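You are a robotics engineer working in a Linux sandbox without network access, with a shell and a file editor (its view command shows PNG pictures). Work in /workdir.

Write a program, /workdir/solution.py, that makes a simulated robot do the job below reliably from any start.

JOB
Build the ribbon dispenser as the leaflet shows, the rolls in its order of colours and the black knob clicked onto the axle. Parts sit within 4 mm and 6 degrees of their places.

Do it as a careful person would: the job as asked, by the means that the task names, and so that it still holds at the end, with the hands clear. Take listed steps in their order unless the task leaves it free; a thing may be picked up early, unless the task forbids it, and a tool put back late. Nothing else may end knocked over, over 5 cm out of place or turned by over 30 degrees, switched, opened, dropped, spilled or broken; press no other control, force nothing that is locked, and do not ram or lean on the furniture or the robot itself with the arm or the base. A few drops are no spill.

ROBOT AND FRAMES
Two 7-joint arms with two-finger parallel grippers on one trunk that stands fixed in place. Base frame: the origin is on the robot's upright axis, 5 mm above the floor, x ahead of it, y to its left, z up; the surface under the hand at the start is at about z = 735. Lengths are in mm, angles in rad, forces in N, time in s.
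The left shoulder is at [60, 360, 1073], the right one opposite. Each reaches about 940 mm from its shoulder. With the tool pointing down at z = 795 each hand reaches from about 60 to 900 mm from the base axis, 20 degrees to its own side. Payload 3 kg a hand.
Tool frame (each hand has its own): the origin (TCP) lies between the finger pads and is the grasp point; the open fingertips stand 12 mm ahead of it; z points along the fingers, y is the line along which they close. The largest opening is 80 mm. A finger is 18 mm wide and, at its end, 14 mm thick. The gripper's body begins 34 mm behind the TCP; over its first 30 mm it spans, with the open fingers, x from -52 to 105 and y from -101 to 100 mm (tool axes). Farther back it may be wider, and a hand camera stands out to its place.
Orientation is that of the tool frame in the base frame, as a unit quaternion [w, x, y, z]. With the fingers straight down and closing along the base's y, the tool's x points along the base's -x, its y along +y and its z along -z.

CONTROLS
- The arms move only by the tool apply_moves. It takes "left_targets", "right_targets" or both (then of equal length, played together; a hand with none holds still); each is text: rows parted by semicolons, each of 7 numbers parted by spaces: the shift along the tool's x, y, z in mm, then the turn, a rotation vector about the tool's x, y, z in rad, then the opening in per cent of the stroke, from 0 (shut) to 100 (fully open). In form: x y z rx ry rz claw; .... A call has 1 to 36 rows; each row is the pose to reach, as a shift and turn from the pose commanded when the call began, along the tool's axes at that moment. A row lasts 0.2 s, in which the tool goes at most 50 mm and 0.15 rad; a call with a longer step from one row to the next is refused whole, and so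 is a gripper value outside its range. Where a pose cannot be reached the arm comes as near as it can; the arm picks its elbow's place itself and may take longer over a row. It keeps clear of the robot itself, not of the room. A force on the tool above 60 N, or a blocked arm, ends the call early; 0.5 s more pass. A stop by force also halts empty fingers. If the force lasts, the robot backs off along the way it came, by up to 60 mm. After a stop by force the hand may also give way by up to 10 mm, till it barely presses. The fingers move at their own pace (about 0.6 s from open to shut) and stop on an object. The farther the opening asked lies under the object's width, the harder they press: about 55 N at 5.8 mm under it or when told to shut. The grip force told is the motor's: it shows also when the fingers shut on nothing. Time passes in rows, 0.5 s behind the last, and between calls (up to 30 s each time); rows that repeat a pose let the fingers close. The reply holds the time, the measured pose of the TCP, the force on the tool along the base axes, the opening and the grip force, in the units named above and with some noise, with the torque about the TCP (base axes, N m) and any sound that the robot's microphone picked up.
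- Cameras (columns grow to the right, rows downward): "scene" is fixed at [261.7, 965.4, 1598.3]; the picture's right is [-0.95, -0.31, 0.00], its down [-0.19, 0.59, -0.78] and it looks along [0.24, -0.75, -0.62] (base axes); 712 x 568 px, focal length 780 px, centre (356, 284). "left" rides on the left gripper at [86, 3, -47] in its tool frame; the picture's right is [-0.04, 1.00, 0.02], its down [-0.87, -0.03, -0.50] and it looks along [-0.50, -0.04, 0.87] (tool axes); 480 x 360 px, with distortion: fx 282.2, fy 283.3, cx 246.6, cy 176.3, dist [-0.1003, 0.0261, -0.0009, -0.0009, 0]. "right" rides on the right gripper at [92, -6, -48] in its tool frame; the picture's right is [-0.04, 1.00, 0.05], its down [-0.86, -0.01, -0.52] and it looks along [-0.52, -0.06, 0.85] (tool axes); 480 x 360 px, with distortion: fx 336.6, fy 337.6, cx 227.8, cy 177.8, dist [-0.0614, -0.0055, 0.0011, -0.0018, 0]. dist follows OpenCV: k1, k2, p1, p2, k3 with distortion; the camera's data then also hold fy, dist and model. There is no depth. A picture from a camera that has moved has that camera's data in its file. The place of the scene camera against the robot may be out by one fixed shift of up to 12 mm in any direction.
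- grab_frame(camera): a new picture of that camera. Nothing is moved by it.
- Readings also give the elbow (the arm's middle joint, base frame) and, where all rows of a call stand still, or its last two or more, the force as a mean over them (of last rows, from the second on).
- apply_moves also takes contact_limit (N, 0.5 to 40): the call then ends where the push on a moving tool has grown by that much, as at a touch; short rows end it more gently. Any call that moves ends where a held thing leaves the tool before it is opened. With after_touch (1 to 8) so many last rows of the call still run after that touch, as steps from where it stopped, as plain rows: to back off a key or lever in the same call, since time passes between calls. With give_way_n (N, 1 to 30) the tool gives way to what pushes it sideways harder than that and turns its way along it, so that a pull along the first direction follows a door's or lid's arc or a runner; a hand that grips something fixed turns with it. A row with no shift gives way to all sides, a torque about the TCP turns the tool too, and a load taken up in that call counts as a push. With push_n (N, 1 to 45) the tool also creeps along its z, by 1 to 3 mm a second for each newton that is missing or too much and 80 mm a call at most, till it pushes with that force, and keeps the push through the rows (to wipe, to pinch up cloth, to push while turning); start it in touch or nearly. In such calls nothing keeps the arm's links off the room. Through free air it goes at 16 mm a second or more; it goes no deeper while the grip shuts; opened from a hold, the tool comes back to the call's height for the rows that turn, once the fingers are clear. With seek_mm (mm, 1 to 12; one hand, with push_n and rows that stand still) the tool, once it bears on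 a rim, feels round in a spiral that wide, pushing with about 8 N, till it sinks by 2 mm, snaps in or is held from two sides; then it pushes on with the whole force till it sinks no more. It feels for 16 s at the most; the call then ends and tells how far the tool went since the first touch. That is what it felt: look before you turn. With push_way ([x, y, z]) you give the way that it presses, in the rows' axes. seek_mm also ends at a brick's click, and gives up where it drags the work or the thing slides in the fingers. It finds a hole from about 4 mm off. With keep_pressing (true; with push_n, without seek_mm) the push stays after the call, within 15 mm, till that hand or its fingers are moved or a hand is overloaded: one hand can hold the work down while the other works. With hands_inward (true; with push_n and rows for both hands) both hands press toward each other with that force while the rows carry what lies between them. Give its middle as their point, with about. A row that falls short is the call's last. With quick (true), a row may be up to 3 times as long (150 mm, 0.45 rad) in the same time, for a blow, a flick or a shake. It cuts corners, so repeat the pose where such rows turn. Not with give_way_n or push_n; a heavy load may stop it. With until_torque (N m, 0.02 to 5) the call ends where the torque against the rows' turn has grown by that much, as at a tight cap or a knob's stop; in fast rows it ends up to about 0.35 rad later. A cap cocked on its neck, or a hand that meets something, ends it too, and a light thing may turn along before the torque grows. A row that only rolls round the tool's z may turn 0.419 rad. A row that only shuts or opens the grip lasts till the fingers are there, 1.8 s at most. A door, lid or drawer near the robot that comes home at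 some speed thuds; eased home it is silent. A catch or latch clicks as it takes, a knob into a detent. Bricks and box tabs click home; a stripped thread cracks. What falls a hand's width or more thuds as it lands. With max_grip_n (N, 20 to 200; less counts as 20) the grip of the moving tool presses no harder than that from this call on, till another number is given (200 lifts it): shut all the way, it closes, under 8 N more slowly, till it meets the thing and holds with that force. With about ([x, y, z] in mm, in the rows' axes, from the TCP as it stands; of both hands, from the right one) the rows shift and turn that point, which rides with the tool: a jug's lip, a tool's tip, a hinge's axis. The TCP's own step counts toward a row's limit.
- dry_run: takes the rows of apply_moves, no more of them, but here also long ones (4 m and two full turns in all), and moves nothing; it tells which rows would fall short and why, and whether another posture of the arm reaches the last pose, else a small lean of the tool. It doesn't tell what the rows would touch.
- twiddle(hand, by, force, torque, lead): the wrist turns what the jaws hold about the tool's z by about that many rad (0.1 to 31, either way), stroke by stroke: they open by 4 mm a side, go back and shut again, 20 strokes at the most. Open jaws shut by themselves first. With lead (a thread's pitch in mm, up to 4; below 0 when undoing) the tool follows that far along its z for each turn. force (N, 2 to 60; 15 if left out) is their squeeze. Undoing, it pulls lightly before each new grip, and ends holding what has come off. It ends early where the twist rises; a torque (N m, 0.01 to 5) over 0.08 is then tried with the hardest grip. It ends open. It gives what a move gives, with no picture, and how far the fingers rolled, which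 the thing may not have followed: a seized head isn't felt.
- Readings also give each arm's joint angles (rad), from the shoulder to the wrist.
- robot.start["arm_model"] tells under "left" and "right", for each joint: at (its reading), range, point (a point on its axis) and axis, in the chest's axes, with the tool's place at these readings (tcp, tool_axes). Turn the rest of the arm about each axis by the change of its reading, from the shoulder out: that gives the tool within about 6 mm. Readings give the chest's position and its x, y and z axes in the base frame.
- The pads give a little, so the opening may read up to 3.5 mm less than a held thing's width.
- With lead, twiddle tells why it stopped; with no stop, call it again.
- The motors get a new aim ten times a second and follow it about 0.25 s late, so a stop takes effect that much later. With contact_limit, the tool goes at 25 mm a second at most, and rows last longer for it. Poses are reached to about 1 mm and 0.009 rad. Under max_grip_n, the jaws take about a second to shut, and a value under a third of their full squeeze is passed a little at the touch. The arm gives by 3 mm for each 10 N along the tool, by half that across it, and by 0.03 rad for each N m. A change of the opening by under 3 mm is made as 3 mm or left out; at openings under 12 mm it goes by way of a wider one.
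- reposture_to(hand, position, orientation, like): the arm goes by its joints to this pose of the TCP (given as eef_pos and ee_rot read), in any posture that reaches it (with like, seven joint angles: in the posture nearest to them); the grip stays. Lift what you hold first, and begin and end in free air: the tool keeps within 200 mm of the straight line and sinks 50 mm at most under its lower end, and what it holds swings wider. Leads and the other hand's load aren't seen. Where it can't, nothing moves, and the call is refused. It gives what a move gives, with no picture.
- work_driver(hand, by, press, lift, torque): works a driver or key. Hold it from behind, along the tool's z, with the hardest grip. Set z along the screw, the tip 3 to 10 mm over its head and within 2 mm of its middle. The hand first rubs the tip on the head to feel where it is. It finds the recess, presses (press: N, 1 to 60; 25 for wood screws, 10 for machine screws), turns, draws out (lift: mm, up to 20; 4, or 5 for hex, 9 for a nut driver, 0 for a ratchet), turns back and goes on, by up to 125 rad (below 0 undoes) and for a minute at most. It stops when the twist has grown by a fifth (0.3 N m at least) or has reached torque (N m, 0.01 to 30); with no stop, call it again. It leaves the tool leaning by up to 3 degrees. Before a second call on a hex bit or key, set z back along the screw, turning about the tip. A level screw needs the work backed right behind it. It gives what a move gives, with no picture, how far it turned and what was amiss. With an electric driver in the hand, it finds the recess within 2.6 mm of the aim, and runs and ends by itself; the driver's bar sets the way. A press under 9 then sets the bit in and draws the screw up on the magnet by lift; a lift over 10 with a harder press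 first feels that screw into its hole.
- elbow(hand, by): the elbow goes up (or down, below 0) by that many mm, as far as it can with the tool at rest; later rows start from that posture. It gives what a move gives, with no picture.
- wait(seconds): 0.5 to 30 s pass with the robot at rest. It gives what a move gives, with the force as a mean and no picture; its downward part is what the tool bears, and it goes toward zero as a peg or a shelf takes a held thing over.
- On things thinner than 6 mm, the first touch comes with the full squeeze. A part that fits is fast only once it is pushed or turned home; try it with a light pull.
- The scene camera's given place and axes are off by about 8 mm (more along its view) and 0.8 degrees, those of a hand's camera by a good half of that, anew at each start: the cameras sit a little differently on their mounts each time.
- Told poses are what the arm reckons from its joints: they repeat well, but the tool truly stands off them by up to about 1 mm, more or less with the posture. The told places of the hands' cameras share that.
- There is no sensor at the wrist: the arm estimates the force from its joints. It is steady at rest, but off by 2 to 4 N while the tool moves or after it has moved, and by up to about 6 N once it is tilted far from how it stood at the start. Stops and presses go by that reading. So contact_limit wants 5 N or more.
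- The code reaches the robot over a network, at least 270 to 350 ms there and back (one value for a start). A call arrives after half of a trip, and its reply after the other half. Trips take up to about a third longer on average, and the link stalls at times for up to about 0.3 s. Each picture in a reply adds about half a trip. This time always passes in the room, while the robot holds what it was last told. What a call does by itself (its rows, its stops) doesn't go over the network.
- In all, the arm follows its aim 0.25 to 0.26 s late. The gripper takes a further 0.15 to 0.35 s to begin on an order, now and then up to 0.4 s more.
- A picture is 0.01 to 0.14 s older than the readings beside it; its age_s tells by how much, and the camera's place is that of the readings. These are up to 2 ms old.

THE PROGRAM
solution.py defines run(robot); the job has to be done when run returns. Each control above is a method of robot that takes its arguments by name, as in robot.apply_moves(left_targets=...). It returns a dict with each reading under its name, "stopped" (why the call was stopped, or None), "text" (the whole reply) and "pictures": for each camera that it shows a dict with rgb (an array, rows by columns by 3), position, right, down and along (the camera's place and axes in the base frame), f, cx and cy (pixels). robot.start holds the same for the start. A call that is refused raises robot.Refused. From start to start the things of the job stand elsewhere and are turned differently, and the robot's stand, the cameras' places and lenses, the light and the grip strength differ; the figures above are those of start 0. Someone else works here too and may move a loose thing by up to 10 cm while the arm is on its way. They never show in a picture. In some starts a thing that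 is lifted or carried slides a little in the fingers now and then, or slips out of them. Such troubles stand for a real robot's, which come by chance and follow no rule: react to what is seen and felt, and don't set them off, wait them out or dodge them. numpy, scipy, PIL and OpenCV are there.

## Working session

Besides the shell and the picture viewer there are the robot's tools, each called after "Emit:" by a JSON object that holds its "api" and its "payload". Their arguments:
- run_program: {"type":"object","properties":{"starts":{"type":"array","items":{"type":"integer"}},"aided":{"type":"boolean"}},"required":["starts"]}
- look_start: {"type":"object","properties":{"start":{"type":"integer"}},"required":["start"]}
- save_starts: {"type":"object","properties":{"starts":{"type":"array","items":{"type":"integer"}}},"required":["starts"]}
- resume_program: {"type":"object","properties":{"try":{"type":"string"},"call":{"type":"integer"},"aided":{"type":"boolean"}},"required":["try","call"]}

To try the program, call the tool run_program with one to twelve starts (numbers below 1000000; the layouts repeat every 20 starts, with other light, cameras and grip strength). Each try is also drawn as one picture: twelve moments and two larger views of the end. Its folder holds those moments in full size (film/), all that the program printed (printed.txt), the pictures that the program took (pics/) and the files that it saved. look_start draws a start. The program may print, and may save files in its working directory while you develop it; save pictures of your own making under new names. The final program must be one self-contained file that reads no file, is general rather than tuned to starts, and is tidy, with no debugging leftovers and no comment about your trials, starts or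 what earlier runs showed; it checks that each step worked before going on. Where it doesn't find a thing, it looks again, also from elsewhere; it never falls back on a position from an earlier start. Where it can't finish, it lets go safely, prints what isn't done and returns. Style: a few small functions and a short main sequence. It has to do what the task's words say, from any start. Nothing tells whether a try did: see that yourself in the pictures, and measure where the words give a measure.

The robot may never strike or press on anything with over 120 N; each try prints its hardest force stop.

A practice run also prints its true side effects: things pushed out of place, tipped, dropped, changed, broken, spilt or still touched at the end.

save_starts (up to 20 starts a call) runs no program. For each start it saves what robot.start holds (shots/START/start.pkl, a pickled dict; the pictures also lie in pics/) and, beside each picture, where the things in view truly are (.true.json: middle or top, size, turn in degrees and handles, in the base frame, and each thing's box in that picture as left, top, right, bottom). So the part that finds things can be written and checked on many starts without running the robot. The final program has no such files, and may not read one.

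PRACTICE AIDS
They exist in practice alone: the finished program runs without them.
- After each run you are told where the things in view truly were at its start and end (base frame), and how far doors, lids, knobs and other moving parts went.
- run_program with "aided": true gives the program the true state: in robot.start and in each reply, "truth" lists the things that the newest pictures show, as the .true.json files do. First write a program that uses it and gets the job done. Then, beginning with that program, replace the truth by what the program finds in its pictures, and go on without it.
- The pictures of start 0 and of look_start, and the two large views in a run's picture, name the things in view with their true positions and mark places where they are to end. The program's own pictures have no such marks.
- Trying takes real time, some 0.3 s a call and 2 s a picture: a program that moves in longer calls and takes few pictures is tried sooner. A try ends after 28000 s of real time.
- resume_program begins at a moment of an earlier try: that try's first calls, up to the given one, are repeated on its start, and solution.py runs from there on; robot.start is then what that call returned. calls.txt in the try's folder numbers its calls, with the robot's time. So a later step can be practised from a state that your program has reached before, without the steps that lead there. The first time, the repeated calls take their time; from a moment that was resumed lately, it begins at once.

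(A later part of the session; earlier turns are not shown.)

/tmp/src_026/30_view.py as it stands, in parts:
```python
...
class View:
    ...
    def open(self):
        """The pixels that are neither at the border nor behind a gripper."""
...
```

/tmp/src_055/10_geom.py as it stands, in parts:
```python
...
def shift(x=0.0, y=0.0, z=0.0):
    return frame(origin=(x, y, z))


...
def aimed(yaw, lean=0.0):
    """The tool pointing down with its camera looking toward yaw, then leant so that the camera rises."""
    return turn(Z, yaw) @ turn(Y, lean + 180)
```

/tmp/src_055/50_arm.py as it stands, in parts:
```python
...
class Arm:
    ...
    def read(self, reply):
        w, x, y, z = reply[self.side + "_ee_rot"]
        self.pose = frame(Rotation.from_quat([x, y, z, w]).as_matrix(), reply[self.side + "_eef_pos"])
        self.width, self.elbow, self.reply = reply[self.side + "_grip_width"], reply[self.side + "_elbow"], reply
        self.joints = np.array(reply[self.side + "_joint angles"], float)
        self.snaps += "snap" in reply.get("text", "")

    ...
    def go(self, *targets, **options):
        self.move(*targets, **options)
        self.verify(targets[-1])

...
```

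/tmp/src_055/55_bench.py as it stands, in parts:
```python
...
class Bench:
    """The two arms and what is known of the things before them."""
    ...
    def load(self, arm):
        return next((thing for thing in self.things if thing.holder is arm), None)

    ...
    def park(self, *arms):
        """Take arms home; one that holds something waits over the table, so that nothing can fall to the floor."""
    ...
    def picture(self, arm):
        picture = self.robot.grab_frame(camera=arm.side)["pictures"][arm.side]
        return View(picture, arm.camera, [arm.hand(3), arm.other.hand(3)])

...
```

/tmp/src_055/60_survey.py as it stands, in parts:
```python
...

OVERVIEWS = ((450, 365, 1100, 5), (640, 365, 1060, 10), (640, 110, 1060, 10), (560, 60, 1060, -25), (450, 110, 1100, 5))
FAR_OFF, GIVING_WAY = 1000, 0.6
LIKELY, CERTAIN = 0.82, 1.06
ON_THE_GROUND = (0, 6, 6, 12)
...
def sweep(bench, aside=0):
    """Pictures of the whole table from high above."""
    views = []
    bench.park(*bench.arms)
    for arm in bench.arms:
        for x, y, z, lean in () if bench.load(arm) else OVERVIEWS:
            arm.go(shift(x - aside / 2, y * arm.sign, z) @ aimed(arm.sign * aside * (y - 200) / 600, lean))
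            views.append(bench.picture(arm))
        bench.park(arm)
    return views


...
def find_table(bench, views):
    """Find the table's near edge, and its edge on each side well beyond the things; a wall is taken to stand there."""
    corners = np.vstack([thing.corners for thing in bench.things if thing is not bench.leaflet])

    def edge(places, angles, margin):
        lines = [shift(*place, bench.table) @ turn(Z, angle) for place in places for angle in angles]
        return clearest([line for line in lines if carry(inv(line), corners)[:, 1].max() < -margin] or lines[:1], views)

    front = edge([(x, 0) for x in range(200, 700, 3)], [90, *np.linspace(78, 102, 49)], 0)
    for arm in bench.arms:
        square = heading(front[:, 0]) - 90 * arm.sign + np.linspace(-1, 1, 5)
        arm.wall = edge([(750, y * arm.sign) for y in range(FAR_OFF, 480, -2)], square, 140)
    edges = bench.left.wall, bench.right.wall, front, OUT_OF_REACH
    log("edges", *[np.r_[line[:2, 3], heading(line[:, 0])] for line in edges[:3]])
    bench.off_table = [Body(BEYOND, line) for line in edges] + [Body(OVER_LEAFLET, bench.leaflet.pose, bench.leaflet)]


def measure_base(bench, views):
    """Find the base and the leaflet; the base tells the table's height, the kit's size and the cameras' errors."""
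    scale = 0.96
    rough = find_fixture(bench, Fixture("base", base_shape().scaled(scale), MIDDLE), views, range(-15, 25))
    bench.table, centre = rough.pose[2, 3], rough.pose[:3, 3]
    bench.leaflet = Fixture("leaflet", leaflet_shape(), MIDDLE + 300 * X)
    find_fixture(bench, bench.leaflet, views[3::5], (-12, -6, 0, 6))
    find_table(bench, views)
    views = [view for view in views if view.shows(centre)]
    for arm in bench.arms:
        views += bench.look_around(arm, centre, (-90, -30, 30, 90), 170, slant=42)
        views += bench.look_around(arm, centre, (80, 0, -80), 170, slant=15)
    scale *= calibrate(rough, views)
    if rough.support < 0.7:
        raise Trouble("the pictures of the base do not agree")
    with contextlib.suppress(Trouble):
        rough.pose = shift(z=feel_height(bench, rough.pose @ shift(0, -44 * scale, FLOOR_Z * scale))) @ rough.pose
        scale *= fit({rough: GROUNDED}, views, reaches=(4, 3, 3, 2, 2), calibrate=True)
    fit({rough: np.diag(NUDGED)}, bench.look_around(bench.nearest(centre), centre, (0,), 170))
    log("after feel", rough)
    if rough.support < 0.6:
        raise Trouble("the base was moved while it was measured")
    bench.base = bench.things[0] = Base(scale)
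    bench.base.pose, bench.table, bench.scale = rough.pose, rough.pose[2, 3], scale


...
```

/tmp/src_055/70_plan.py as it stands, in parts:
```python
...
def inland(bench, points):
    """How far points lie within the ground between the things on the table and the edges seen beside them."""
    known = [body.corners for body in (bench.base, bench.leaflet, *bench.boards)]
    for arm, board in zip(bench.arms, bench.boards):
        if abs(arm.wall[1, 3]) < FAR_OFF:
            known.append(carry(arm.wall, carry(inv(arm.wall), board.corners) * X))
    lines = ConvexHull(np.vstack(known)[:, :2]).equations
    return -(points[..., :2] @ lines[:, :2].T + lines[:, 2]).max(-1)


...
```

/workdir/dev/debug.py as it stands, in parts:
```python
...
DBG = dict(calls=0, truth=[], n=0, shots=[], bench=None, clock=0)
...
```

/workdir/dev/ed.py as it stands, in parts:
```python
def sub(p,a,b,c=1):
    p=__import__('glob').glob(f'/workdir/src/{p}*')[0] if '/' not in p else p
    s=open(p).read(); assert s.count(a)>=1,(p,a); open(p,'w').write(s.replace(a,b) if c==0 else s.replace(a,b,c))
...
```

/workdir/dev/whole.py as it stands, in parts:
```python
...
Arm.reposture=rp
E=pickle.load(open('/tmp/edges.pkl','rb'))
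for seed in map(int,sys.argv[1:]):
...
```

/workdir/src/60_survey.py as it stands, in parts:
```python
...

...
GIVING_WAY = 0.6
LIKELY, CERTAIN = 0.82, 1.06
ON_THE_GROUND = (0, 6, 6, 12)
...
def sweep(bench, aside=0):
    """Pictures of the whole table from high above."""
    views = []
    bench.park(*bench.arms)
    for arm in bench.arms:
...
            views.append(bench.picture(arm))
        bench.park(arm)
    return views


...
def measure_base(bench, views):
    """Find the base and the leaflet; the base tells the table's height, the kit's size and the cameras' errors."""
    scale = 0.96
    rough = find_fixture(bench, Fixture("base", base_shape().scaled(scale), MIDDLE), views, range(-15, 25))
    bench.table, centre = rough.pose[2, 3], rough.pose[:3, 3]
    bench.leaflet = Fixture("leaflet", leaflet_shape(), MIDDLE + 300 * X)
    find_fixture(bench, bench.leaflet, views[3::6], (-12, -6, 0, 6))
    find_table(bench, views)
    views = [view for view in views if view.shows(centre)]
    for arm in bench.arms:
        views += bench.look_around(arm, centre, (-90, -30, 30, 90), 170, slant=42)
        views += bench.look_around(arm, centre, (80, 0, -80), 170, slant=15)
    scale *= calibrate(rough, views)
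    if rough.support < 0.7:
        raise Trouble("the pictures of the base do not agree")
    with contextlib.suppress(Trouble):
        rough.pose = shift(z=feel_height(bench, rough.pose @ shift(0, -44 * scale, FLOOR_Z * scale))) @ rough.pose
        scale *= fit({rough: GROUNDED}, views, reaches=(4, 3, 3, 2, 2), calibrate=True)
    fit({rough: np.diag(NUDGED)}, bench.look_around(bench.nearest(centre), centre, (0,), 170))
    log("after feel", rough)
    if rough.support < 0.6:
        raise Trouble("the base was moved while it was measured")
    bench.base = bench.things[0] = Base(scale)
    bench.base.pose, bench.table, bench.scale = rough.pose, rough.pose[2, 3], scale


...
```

View /tmp/s.png

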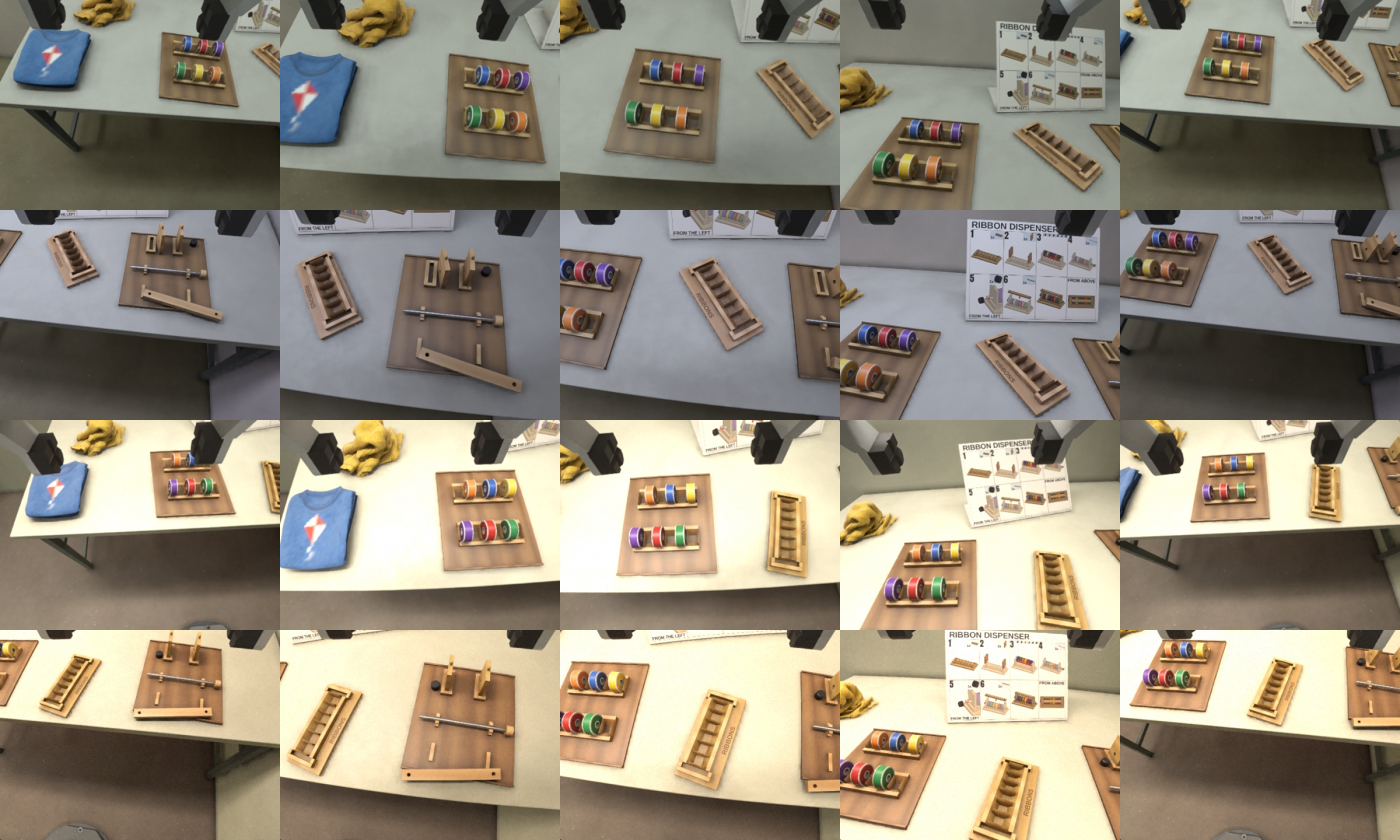

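```bash
cd /workdir && cat dev/ed.py && python3 - <<'E'
exec(open('/workdir/dev/ed.py').read())
sub('60','''OVERVIEWS = ((450, 365, 1100, 5), (640, 365, 1060, 10), (640, 110, 1060, 10), (560, 60, 1060, -25), (450, 110, 1100, 5))
FAR_OFF, GIVING_WAY = 1000, 0.6
''','''OVERVIEWS = ((450, 365, 1100, 0, 5), (640, 365, 1060, 0, 10), (640, 110, 1060, 0, 10),
             (560, 60, 1060, 0, -25), (450, 110, 1100, 0, 5), (600, 365, 1100, 60, -10))
GIVING_WAY = 0.6
''')
sub('60','''        for x, y, z, lean in () if bench.load(arm) else OVERVIEWS:
            arm.go(shift(x - aside / 2, y * arm.sign, z) @ aimed(arm.sign * aside * (y - 200) / 600, lean))
''','''        for x, y, z, yaw, lean in () if bench.load(arm) else OVERVIEWS:
            arm.go(shift(x - aside / 2, y * arm.sign, z) @ aimed(arm.sign * (yaw or aside * (y - 200) / 600), lean))
''')
sub('60','views[3::5]','views[3::6]')
import pickle
print([e[0] for e in pickle.load(open('/tmp/edges.pkl','rb')).values()] if isinstance(pickle.load(open('/tmp/edges.pkl','rb')),dict) else [e[0] for e in pickle.load(open('/tmp/edges.pkl','rb'))])
E
cat > dev/side.py <<'E'


def run(robot):
    bench = Bench(robot)
    bench.park(*bench.arms)
    for arm in bench.arms:
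        for x, y, z, yaw, lean in OVERVIEWS[-2:]:
            arm.go(shift(x, y * arm.sign, z) @ aimed(arm.sign * yaw, lean))
        bench.picture(arm)
        print(arm.side, np.round(arm.elbow), arm.joints.round(2))
        bench.park(arm)
    pickle.dump((None, DBG["shots"]), open("ck.pkl", "wb"))
E
sed -i 's/range(FAR_OFF, 480, -2)/range(1000, 480, -2)/' src/60_survey.py; sed -i 's/< FAR_OFF/< 1000/' src/70_plan.py; dev/mk.sh dev/side.py
```

```text
def sub(p,a,b,c=1):
    p=__import__('glob').glob(f'/workdir/src/{p}*')[0] if '/' not in p else p
    s=open(p).read(); assert s.count(a)>=1,(p,a); open(p,'w').write(s.replace(a,b) if c==0 else s.replace(a,b,c))
def cut(p,a,b,new):
    p=__import__('glob').glob(f'/workdir/src/{p}*')[0] if '/' not in p else p
    s=open(p).read(); i=s.index(a); j=s.index(b,i+1) if b else len(s); open(p,'w').write(s[:i]+new+s[j:])
['028_start100', '042_start201', '040_start142', '045_start143', '042_start204', '040_start125', '045_start146', '036_start127', '040_start128', '045_start149', '045_start150', '036_start131', '026_start32', '040_start133', '040_start134', '042_start135', '045_start156', '045_start137', '042_start138', '040_start139']
2253 lines
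```

Emit:
{"api": "run_program", "payload": {"starts": [100,201,142,143,204,125,146,127,128,149]}}

```text
start 100: the program ran to its end; ended at 35 s after 17 calls; force stops 0; side effects: none; picture: runs/057_start100/film.png
truly, at the start (base frame, mm): ribbon dispenser base middle [602.0, 1.0, 749.0], turned -5.0 degrees; ribbon roll middle [639.0, 200.0, 763.0], turned 11.0 degrees; ribbon roll middle [540.0, 291.0, 765.0], turned -144.0 degrees; ribbon roll middle [537.0, 340.0, 765.0], turned -148.0 degrees; ribbon roll middle [543.0, 243.0, 765.0], turned -144.0 degrees; ribbon roll middle [645.0, 322.0, 765.0], turned -144.0 degrees; ribbon roll middle [648.0, 274.0, 765.0], turned -148.0 degrees; wooden cheek middle [665.0, -319.0, 779.0], turned 74.0 degrees; wooden cheek middle [645.0, -390.0, 779.0], turned 74.0 degrees; steel axle middle [557.0, -339.0, 752.0], turned 164.0 degrees; wooden rail middle [445.0, -380.0, 749.0], turned -106.0 degrees; black end knob middle [584.0, -369.0, 748.0], turned -49.0 degrees; parts board middle [592.0, 283.0, 747.0], turned -86.0 degrees; parts board middle [576.0, -342.0, 744.0], turned -106.0 degrees; leaflet middle [935.0, 36.0, 867.0], turned -90.0 degrees
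truly, at the end (base frame, mm): ribbon dispenser base middle [602.0, 1.0, 749.0], turned -5.0 degrees; ribbon roll middle [639.0, 200.0, 763.0], turned 11.0 degrees; ribbon roll middle [540.0, 291.0, 765.0], turned -144.0 degrees; ribbon roll middle [537.0, 340.0, 765.0], turned -148.0 degrees; ribbon roll middle [543.0, 243.0, 765.0], turned -144.0 degrees; ribbon roll middle [645.0, 322.0, 765.0], turned -144.0 degrees; ribbon roll middle [648.0, 274.0, 765.0], turned -148.0 degrees; wooden cheek middle [665.0, -319.0, 779.0], turned 74.0 degrees; wooden cheek middle [645.0, -390.0, 779.0], turned 74.0 degrees; steel axle middle [557.0, -339.0, 752.0], turned 164.0 degrees; wooden rail middle [445.0, -380.0, 749.0], turned -106.0 degrees; black end knob middle [584.0, -369.0, 748.0], turned -49.0 degrees; parts board middle [576.0, -342.0, 744.0], turned -106.0 degrees; parts board middle [592.0, 283.0, 747.0], turned -86.0 degrees
left [ 114.  344. 1395.] [-0.48 -0.1   0.5   2.12 -0.12  1.03  1.13]
right [ 115. -360. 1395.] [ 0.08 -0.09 -0.05  2.12 -0.18  1.04  1.16]

start 201: the program ran to its end; ended at 36 s after 17 calls; force stops 0; side effects: none; picture: runs/057_start201/film.png
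truly, at the start (base frame, mm): ribbon dispenser base middle [622.0, -62.0, 745.0], turned -94.0 degrees; ribbon roll middle [572.0, 289.0, 762.0], turned -6.0 degrees; ribbon roll middle [673.0, 205.0, 762.0], turned -6.0 degrees; ribbon roll middle [678.0, 254.0, 762.0], turned -6.0 degrees; ribbon roll middle [568.0, 240.0, 762.0], turned -6.0 degrees; ribbon roll middle [668.0, 156.0, 762.0], turned -6.0 degrees; ribbon roll middle [563.0, 191.0, 762.0], turned -6.0 degrees; wooden cheek middle [713.0, -307.0, 776.0], turned 116.0 degrees; wooden cheek middle [749.0, -354.0, 776.0], turned 116.0 degrees; steel axle middle [639.0, -359.0, 748.0], turned -176.0 degrees; wooden rail middle [570.0, -438.0, 747.0], turned 115.0 degrees; black end knob middle [584.0, -241.0, 739.0], turned -9.0 degrees; parts board middle [618.0, 223.0, 743.0], turned -96.0 degrees; parts board middle [665.0, -363.0, 741.0], turned -64.0 degrees; yellow t-shirt middle [813.0, 553.0, 763.0], its own corners (two of the hem, then the upper outer ends) [[891.0, 563.0, 733.0], [820.0, 550.0, 732.0], [756.0, 647.0, 732.0], [873.0, 480.0, 732.0]], the middle of its top edge [727.0, 569.0, 736.0], 20% lying open
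truly, at the end (base frame, mm): ribbon dispenser base middle [622.0, -62.0, 745.0], turned -94.0 degrees; ribbon roll middle [572.0, 289.0, 762.0], turned -6.0 degrees; ribbon roll middle [673.0, 205.0, 762.0], turned -6.0 degrees; ribbon roll middle [678.0, 254.0, 762.0], turned -6.0 degrees; ribbon roll middle [568.0, 240.0, 762.0], turned -6.0 degrees; ribbon roll middle [668.0, 156.0, 762.0], turned -6.0 degrees; ribbon roll middle [563.0, 191.0, 762.0], turned -6.0 degrees; wooden cheek middle [713.0, -307.0, 776.0], turned 116.0 degrees; wooden cheek middle [749.0, -354.0, 776.0], turned 116.0 degrees; steel axle middle [639.0, -359.0, 748.0], turned -176.0 degrees; wooden rail middle [570.0, -438.0, 747.0], turned 115.0 degrees; black end knob middle [584.0, -241.0, 739.0], turned -9.0 degrees; parts board middle [618.0, 223.0, 743.0], turned -96.0 degrees; parts board middle [665.0, -363.0, 741.0], turned -64.0 degrees
left [ 113.  345. 1395.] [-0.42 -0.1   0.44  2.12 -0.13  1.03  1.13]
right [ 114. -359. 1395.] [ 0.09 -0.09 -0.05  2.12 -0.19  1.03  1.18]

start 142: the program ran to its end; ended at 34 s after 17 calls; force stops 0; side effects: none; picture: runs/057_start142/film.png
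truly, at the start (base frame, mm): ribbon dispenser base middle [712.0, 165.0, 763.0], turned 166.0 degrees; ribbon roll middle [738.0, 462.0, 781.0], turned 10.0 degrees; ribbon roll middle [750.0, 413.0, 781.0], turned -151.0 degrees; ribbon roll middle [637.0, 413.0, 781.0], turned 10.0 degrees; ribbon roll middle [648.0, 364.0, 781.0], turned 16.0 degrees; ribbon roll middle [625.0, 461.0, 781.0], turned -170.0 degrees; ribbon roll middle [761.0, 365.0, 781.0], turned -103.0 degrees; wooden cheek middle [813.0, -214.0, 795.0], turned 66.0 degrees; wooden cheek middle [782.0, -284.0, 795.0], turned 66.0 degrees; steel axle middle [699.0, -220.0, 767.0], turned 156.0 degrees; wooden rail middle [584.0, -151.0, 755.0], turned 67.0 degrees; black end knob middle [806.0, -173.0, 763.0], turned -153.0 degrees; parts board middle [691.0, 412.0, 761.0], turned -77.0 degrees; parts board middle [719.0, -225.0, 759.0], turned -114.0 degrees
truly, at the end (base frame, mm): ribbon dispenser base middle [712.0, 165.0, 763.0], turned 166.0 degrees; ribbon roll middle [738.0, 462.0, 781.0], turned 10.0 degrees; ribbon roll middle [750.0, 413.0, 781.0], turned -151.0 degrees; ribbon roll middle [637.0, 413.0, 781.0], turned 10.0 degrees; ribbon roll middle [648.0, 364.0, 781.0], turned 16.0 degrees; ribbon roll middle [625.0, 461.0, 781.0], turned -170.0 degrees; ribbon roll middle [761.0, 365.0, 781.0], turned -103.0 degrees; wooden cheek middle [813.0, -214.0, 795.0], turned 66.0 degrees; wooden cheek middle [782.0, -284.0, 795.0], turned 66.0 degrees; steel axle middle [699.0, -220.0, 767.0], turned 156.0 degrees; wooden rail middle [584.0, -151.0, 755.0], turned 67.0 degrees; black end knob middle [806.0, -173.0, 763.0], turned -153.0 degrees; parts board middle [691.0, 412.0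, 761.0], turned -77.0 degrees
left [ 114.  344. 1395.] [-0.46 -0.1   0.48  2.12 -0.13  1.02  1.13]
right [ 115. -360. 1395.] [ 0.08 -0.09 -0.05  2.12 -0.18  1.04  1.17]

start 143: the program ran to its end; ended at 37 s after 17 calls; force stops 0; side effects: none; picture: runs/057_start143/film.png
truly, at the start (base frame, mm): ribbon dispenser base middle [608.0, 47.0, 746.0], turned -18.0 degrees; ribbon roll middle [714.0, 209.0, 764.0], turned 168.0 degrees; ribbon roll middle [605.0, 301.0, 765.0], turned 131.0 degrees; ribbon roll middle [611.0, 355.0, 764.0], turned 174.0 degrees; ribbon roll middle [725.0, 315.0, 764.0], turned 174.0 degrees; ribbon roll middle [720.0, 262.0, 764.0], turned 174.0 degrees; ribbon roll middle [600.0, 249.0, 764.0], turned 174.0 degrees; wooden cheek middle [764.0, -224.0, 779.0], turned 86.0 degrees; wooden cheek middle [758.0, -306.0, 779.0], turned 86.0 degrees; steel axle middle [655.0, -283.0, 745.0], turned 9.0 degrees; wooden rail middle [547.0, -285.0, 750.0], turned 107.0 degrees; black end knob middle [767.0, -377.0, 745.0], turned 12.0 degrees; parts board middle [660.0, 282.0, 744.0], turned -96.0 degrees; parts board middle [673.0, -269.0, 741.0], turned -94.0 degrees
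truly, at the end (base frame, mm): ribbon dispenser base middle [608.0, 47.0, 746.0], turned -18.0 degrees; ribbon roll middle [714.0, 209.0, 764.0], turned 168.0 degrees; ribbon roll middle [605.0, 301.0, 765.0], turned 131.0 degrees; ribbon roll middle [611.0, 355.0, 764.0], turned 174.0 degrees; ribbon roll middle [725.0, 315.0, 764.0], turned 174.0 degrees; ribbon roll middle [720.0, 262.0, 764.0], turned 174.0 degrees; ribbon roll middle [600.0, 249.0, 764.0], turned 174.0 degrees; wooden cheek middle [764.0, -224.0, 779.0], turned 86.0 degrees; wooden cheek middle [758.0, -306.0, 779.0], turned 86.0 degrees; steel axle middle [655.0, -283.0, 745.0], turned 9.0 degrees; wooden rail middle [547.0, -285.0, 750.0], turned 107.0 degrees; black end knob middle [767.0, -377.0, 745.0], turned 12.0 degrees; parts board middle [660.0, 282.0, 744.0], turned -96.0 degrees
left [ 114.  344. 1395.] [-0.47 -0.1   0.49  2.12 -0.12  1.03  1.13]
right [ 115. -359. 1395.] [ 0.08 -0.09 -0.04  2.12 -0.18  1.04  1.17]

start 204: the program ran to its end; ended at 35 s after 17 calls; force stops 0; side effects: none; picture: runs/057_start204/film.png
truly, at the start (base frame, mm): ribbon dispenser base middle [724.0, -75.0, 763.0], turned -33.0 degrees; ribbon roll middle [802.0, 123.0, 780.0], turned 90.0 degrees; ribbon roll middle [691.0, 239.0, 780.0], turned 163.0 degrees; ribbon roll middle [798.0, 219.0, 780.0], turned -178.0 degrees; ribbon roll middle [693.0, 191.0, 780.0], turned 167.0 degrees; ribbon roll middle [800.0, 171.0, 780.0], turned 141.0 degrees; ribbon roll middle [695.0, 143.0, 780.0], turned 117.0 degrees; wooden cheek middle [870.0, -396.0, 793.0], turned 83.0 degrees; wooden cheek middle [861.0, -469.0, 793.0], turned 83.0 degrees; steel axle middle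 [783.0, -425.0, 762.0], turned 81.0 degrees; wooden rail middle [646.0, -315.0, 755.0], turned -92.0 degrees; black end knob middle [796.0, -509.0, 763.0], turned -79.0 degrees; parts board middle [744.0, 181.0, 761.0], turned -88.0 degrees; parts board middle [786.0, -432.0, 758.0], turned -97.0 degrees
truly, at the end (base frame, mm): ribbon dispenser base middle [724.0, -75.0, 763.0], turned -33.0 degrees; ribbon roll middle [802.0, 123.0, 780.0], turned 90.0 degrees; ribbon roll middle [691.0, 239.0, 780.0], turned 163.0 degrees; ribbon roll middle [798.0, 219.0, 780.0], turned -178.0 degrees; ribbon roll middle [693.0, 191.0, 780.0], turned 167.0 degrees; ribbon roll middle [800.0, 171.0, 780.0], turned 141.0 degrees; ribbon roll middle [695.0, 143.0, 780.0], turned 117.0 degrees; wooden cheek middle [870.0, -396.0, 793.0], turned 83.0 degrees; wooden cheek middle [861.0, -469.0, 793.0], turned 83.0 degrees; steel axle middle [783.0, -425.0, 762.0], turned 81.0 degrees; wooden rail middle [646.0, -315.0, 755.0], turned -92.0 degrees; black end knob middle [796.0, -509.0, 763.0], turned -79.0 degrees
left [ 114.  345. 1395.] [-0.42 -0.1   0.44  2.12 -0.13  1.03  1.13]
right [ 114. -359. 1395.] [ 0.09 -0.09 -0.05  2.12 -0.18  1.03  1.18]

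start 125: the program ran to its end; ended at 36 s after 17 calls; force stops 0; side effects: none; picture: runs/057_start125/film.png
truly, at the start (base frame, mm): ribbon dispenser base middle [599.0, 157.0, 753.0], turned -142.0 degrees; ribbon roll middle [650.0, 361.0, 770.0], turned 7.0 degrees; ribbon roll middle [532.0, 420.0, 770.0], turned 7.0 degrees; ribbon roll middle [538.0, 371.0, 770.0], turned 7.0 degrees; ribbon roll middle [637.0, 459.0, 770.0], turned 7.0 degrees; ribbon roll middle [525.0, 470.0, 770.0], turned 7.0 degrees; ribbon roll middle [644.0, 410.0, 770.0], turned 7.0 degrees; wooden cheek middle [704.0, -226.0, 784.0], turned 85.0 degrees; wooden cheek middle [723.0, -279.0, 784.0], turned 92.0 degrees; steel axle middle [615.0, -251.0, 755.0], turned -136.0 degrees; wooden rail middle [508.0, -119.0, 752.0], turned 83.0 degrees; black end knob middle [710.0, -178.0, 753.0], turned 59.0 degrees; parts board middle [641.0, -252.0, 748.0], turned -88.0 degrees; parts board middle [585.0, 415.0, 751.0], turned -83.0 degrees
truly, at the end (base frame, mm): ribbon dispenser base middle [599.0, 157.0, 753.0], turned -142.0 degrees; ribbon roll middle [650.0, 361.0, 770.0], turned 7.0 degrees; ribbon roll middle [532.0, 420.0, 770.0], turned 7.0 degrees; ribbon roll middle [538.0, 371.0, 770.0], turned 7.0 degrees; ribbon roll middle [637.0, 459.0, 770.0], turned 7.0 degrees; ribbon roll middle [525.0, 470.0, 770.0], turned 7.0 degrees; ribbon roll middle [644.0, 410.0, 770.0], turned 7.0 degrees; wooden cheek middle [704.0, -226.0, 784.0], turned 85.0 degrees; wooden cheek middle [723.0, -279.0, 784.0], turned 92.0 degrees; steel axle middle [615.0, -251.0, 755.0], turned -136.0 degrees; wooden rail middle [508.0, -119.0, 752.0], turned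 83.0 degrees; black end knob middle [710.0, -178.0, 753.0], turned 59.0 degrees; parts board middle [585.0, 415.0, 751.0], turned -83.0 degrees; parts board middle [641.0, -252.0, 748.0], turned -88.0 degrees
left [ 114.  344. 1395.] [-0.46 -0.1   0.48  2.12 -0.12  1.03  1.13]
right [ 114. -359. 1395.] [ 0.08 -0.09 -0.04  2.12 -0.18  1.03  1.18]

start 146: the program ran to its end; ended at 36 s after 17 calls; force stops 0; side effects: none; picture: runs/057_start146/film.png
truly, at the start (base frame, mm): ribbon dispenser base middle [537.0, -14.0, 751.0], turned 9.0 degrees; ribbon roll middle [673.0, 305.0, 768.0], turned 160.0 degrees; ribbon roll middle [565.0, 277.0, 768.0], turned -143.0 degrees; ribbon roll middle [564.0, 326.0, 768.0], turned 157.0 degrees; ribbon roll middle [675.0, 255.0, 768.0], turned 142.0 degrees; ribbon roll middle [672.0, 354.0, 768.0], turned -179.0 degrees; ribbon roll middle [563.0, 375.0, 768.0], turned 159.0 degrees; wooden cheek middle [673.0, -210.0, 781.0], turned 90.0 degrees; wooden cheek middle [673.0, -286.0, 781.0], turned 89.0 degrees; steel axle middle [544.0, -263.0, 749.0], turned 169.0 degrees; wooden rail middle [474.0, -358.0, 752.0], turned 72.0 degrees; black end knob middle [674.0, -425.0, 744.0], turned -69.0 degrees; parts board middle [593.0, -256.0, 746.0], turned -91.0 degrees; parts board middle [616.0, 315.0, 749.0], turned -88.0 degrees
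truly, at the end (base frame, mm): ribbon dispenser base middle [537.0, -14.0, 751.0], turned 9.0 degrees; ribbon roll middle [673.0, 305.0, 768.0], turned 160.0 degrees; ribbon roll middle [565.0, 277.0, 768.0], turned -143.0 degrees; ribbon roll middle [564.0, 326.0, 768.0], turned 157.0 degrees; ribbon roll middle [675.0, 255.0, 768.0], turned 142.0 degrees; ribbon roll middle [672.0, 354.0, 768.0], turned -179.0 degrees; ribbon roll middle [563.0, 375.0, 768.0], turned 159.0 degrees; wooden cheek middle [673.0, -210.0, 781.0], turned 90.0 degrees; wooden cheek middle [673.0, -286.0, 781.0], turned 89.0 degrees; steel axle middle [544.0, -263.0, 749.0], turned 169.0 degrees; wooden rail middle [474.0, -358.0, 752.0], turned 72.0 degrees; black end knob middle [674.0, -425.0, 744.0], turned -69.0 degrees; parts board middle [616.0, 315.0, 749.0], turned -88.0 degrees; parts board middle [593.0, -256.0, 746.0], turned -91.0 degrees
left [ 114.  346. 1395.] [-0.43 -0.1   0.44  2.12 -0.13  1.03  1.13]
right [ 115. -359. 1395.] [ 0.09 -0.09 -0.05  2.12 -0.19  1.04  1.18]

start 127: the program ran to its end; ended at 32 s after 17 calls; force stops 0; side effects: none; picture: runs/057_start127/film.png
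truly, at the start (base frame, mm): ribbon dispenser base middle [701.0, -54.0, 756.0], turned -137.0 degrees; ribbon roll middle [701.0, 293.0, 772.0], turned -150.0 degrees; ribbon roll middle [767.0, 181.0, 772.0], turned 156.0 degrees; ribbon roll middle [680.0, 249.0, 772.0], turned -166.0 degrees; ribbon roll middle [722.0, 337.0, 773.0], turned 73.0 degrees; ribbon roll middle [788.0, 225.0, 772.0], turned 160.0 degrees; ribbon roll middle [809.0, 269.0, 772.0], turned -164.0 degrees; wooden cheek middle [809.0, -302.0, 786.0], turned 86.0 degrees; wooden cheek middle [804.0, -376.0, 786.0], turned 86.0 degrees; steel axle middle [683.0, -359.0, 754.0], turned 167.0 degrees; wooden rail middle [602.0, -334.0, 757.0], turned -60.0 degrees; black end knob middle [771.0, -429.0, 755.0], turned 15.0 degrees; parts board middle [743.0, 260.0, 754.0], turned -115.0 degrees; parts board middle [726.0, -343.0, 751.0], turned -94.0 degrees
truly, at the end (base frame, mm): ribbon dispenser base middle [701.0, -54.0, 756.0], turned -137.0 degrees; ribbon roll middle [701.0, 293.0, 772.0], turned -150.0 degrees; ribbon roll middle [767.0, 181.0, 772.0], turned 156.0 degrees; ribbon roll middle [680.0, 249.0, 772.0], turned -166.0 degrees; ribbon roll middle [722.0, 337.0, 773.0], turned 73.0 degrees; ribbon roll middle [788.0, 225.0, 772.0], turned 160.0 degrees; ribbon roll middle [809.0, 269.0, 772.0], turned -164.0 degrees; wooden cheek middle [809.0, -302.0, 786.0], turned 86.0 degrees; wooden cheek middle [804.0, -376.0, 786.0], turned 86.0 degrees; steel axle middle [683.0, -359.0, 754.0], turned 167.0 degrees; wooden rail middle [602.0, -334.0, 757.0], turned -60.0 degrees; black end knob middle [771.0, -429.0, 755.0], turned 15.0 degrees
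left [ 115.  344. 1395.] [-0.46 -0.1   0.48  2.12 -0.12  1.03  1.13]
right [ 114. -360. 1395.] [ 0.08 -0.09 -0.05  2.12 -0.18  1.03  1.17]

start 128: the program ran to its end; ended at 35 s after 17 calls; force stops 0; side effects: none; picture: runs/057_start128/film.png
truly, at the start (base frame, mm): ribbon dispenser base middle [658.0, 66.0, 762.0], turned -150.0 degrees; ribbon roll middle [694.0, 290.0, 779.0], turned -35.0 degrees; ribbon roll middle [600.0, 385.0, 779.0], turned -16.0 degrees; ribbon roll middle [684.0, 241.0, 779.0], turned 109.0 degrees; ribbon roll middle [590.0, 336.0, 779.0], turned -16.0 degrees; ribbon roll middle [581.0, 287.0, 779.0], turned -18.0 degrees; ribbon roll middle [704.0, 339.0, 779.0], turned 171.0 degrees; wooden cheek middle [750.0, -119.0, 793.0], turned 103.0 degrees; wooden cheek middle [775.0, -170.0, 793.0], turned 107.0 degrees; steel axle middle [681.0, -188.0, 760.0], turned 39.0 degrees; wooden rail middle [547.0, -264.0, 760.0], turned 91.0 degrees; black end knob middle [625.0, -223.0, 761.0], turned 167.0 degrees; parts board middle [681.0, -184.0, 757.0], turned -77.0 degrees; parts board middle [640.0, 314.0, 760.0], turned -101.0 degrees; leaflet middle [967.0, 22.0, 880.0], turned -90.0 degrees
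truly, at the end (base frame, mm): ribbon dispenser base middle [658.0, 66.0, 762.0], turned -150.0 degrees; ribbon roll middle [694.0, 290.0, 779.0], turned -35.0 degrees; ribbon roll middle [600.0, 385.0, 779.0], turned -16.0 degrees; ribbon roll middle [684.0, 241.0, 779.0], turned 109.0 degrees; ribbon roll middle [590.0, 336.0, 779.0], turned -16.0 degrees; ribbon roll middle [581.0, 287.0, 779.0], turned -18.0 degrees; ribbon roll middle [704.0, 339.0, 779.0], turned 171.0 degrees; wooden cheek middle [750.0, -119.0, 793.0], turned 103.0 degrees; wooden cheek middle [775.0, -170.0, 793.0], turned 107.0 degrees; steel axle middle [681.0, -188.0, 760.0], turned 39.0 degrees; wooden rail middle [547.0, -264.0, 760.0], turned 91.0 degrees; black end knob middle [625.0, -223.0, 761.0], turned 167.0 degrees; parts board middle [640.0, 314.0, 760.0], turned -101.0 degrees
left [ 114.  346. 1395.] [-0.42 -0.1   0.44  2.12 -0.13  1.03  1.13]
right [ 114. -359. 1395.] [ 0.08 -0.09 -0.05  2.12 -0.18  1.03  1.17]

start 149: the program ran to its end; ended at 35 s after 17 calls; force stops 0; side effects: none; picture: runs/057_start149/film.png
truly, at the start (base frame, mm): ribbon dispenser base middle [727.0, -8.0, 746.0], turned 129.0 degrees; ribbon roll middle [626.0, 275.0, 764.0], turned -1.0 degrees; ribbon roll middle [627.0, 327.0, 764.0], turned -1.0 degrees; ribbon roll middle [624.0, 223.0, 764.0], turned -1.0 degrees; ribbon roll middle [742.0, 298.0, 764.0], turned -1.0 degrees; ribbon roll middle [740.0, 246.0, 764.0], turned -1.0 degrees; ribbon roll middle [739.0, 194.0, 764.0], turned -1.0 degrees; wooden cheek middle [784.0, -239.0, 779.0], turned 77.0 degrees; wooden cheek middle [765.0, -317.0, 779.0], turned 77.0 degrees; steel axle middle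 [667.0, -246.0, 750.0], turned -23.0 degrees; wooden rail middle [542.0, -284.0, 747.0], turned -73.0 degrees; black end knob middle [701.0, -374.0, 746.0], turned -96.0 degrees; parts board middle [689.0, -268.0, 741.0], turned -103.0 degrees; parts board middle [681.0, 260.0, 744.0], turned -91.0 degrees; leaflet middle [1006.0, -90.0, 864.0], turned -104.0 degrees
truly, at the end (base frame, mm): ribbon dispenser base middle [727.0, -8.0, 746.0], turned 129.0 degrees; ribbon roll middle [626.0, 275.0, 764.0], turned -1.0 degrees; ribbon roll middle [627.0, 327.0, 764.0], turned -1.0 degrees; ribbon roll middle [624.0, 223.0, 764.0], turned -1.0 degrees; ribbon roll middle [742.0, 298.0, 764.0], turned -1.0 degrees; ribbon roll middle [740.0, 246.0, 764.0], turned -1.0 degrees; ribbon roll middle [739.0, 194.0, 764.0], turned -1.0 degrees; wooden cheek middle [784.0, -239.0, 779.0], turned 77.0 degrees; wooden cheek middle [765.0, -317.0, 779.0], turned 77.0 degrees; steel axle middle [667.0, -246.0, 750.0], turned -23.0 degrees; wooden rail middle [542.0, -284.0, 747.0], turned -73.0 degrees; black end knob middle [701.0, -374.0, 746.0], turned -96.0 degrees
left [ 114.  345. 1395.] [-0.42 -0.1   0.44  2.12 -0.13  1.03  1.13]
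right [ 115. -359. 1395.] [ 0.09 -0.09 -0.05  2.12 -0.19  1.04  1.17]
```

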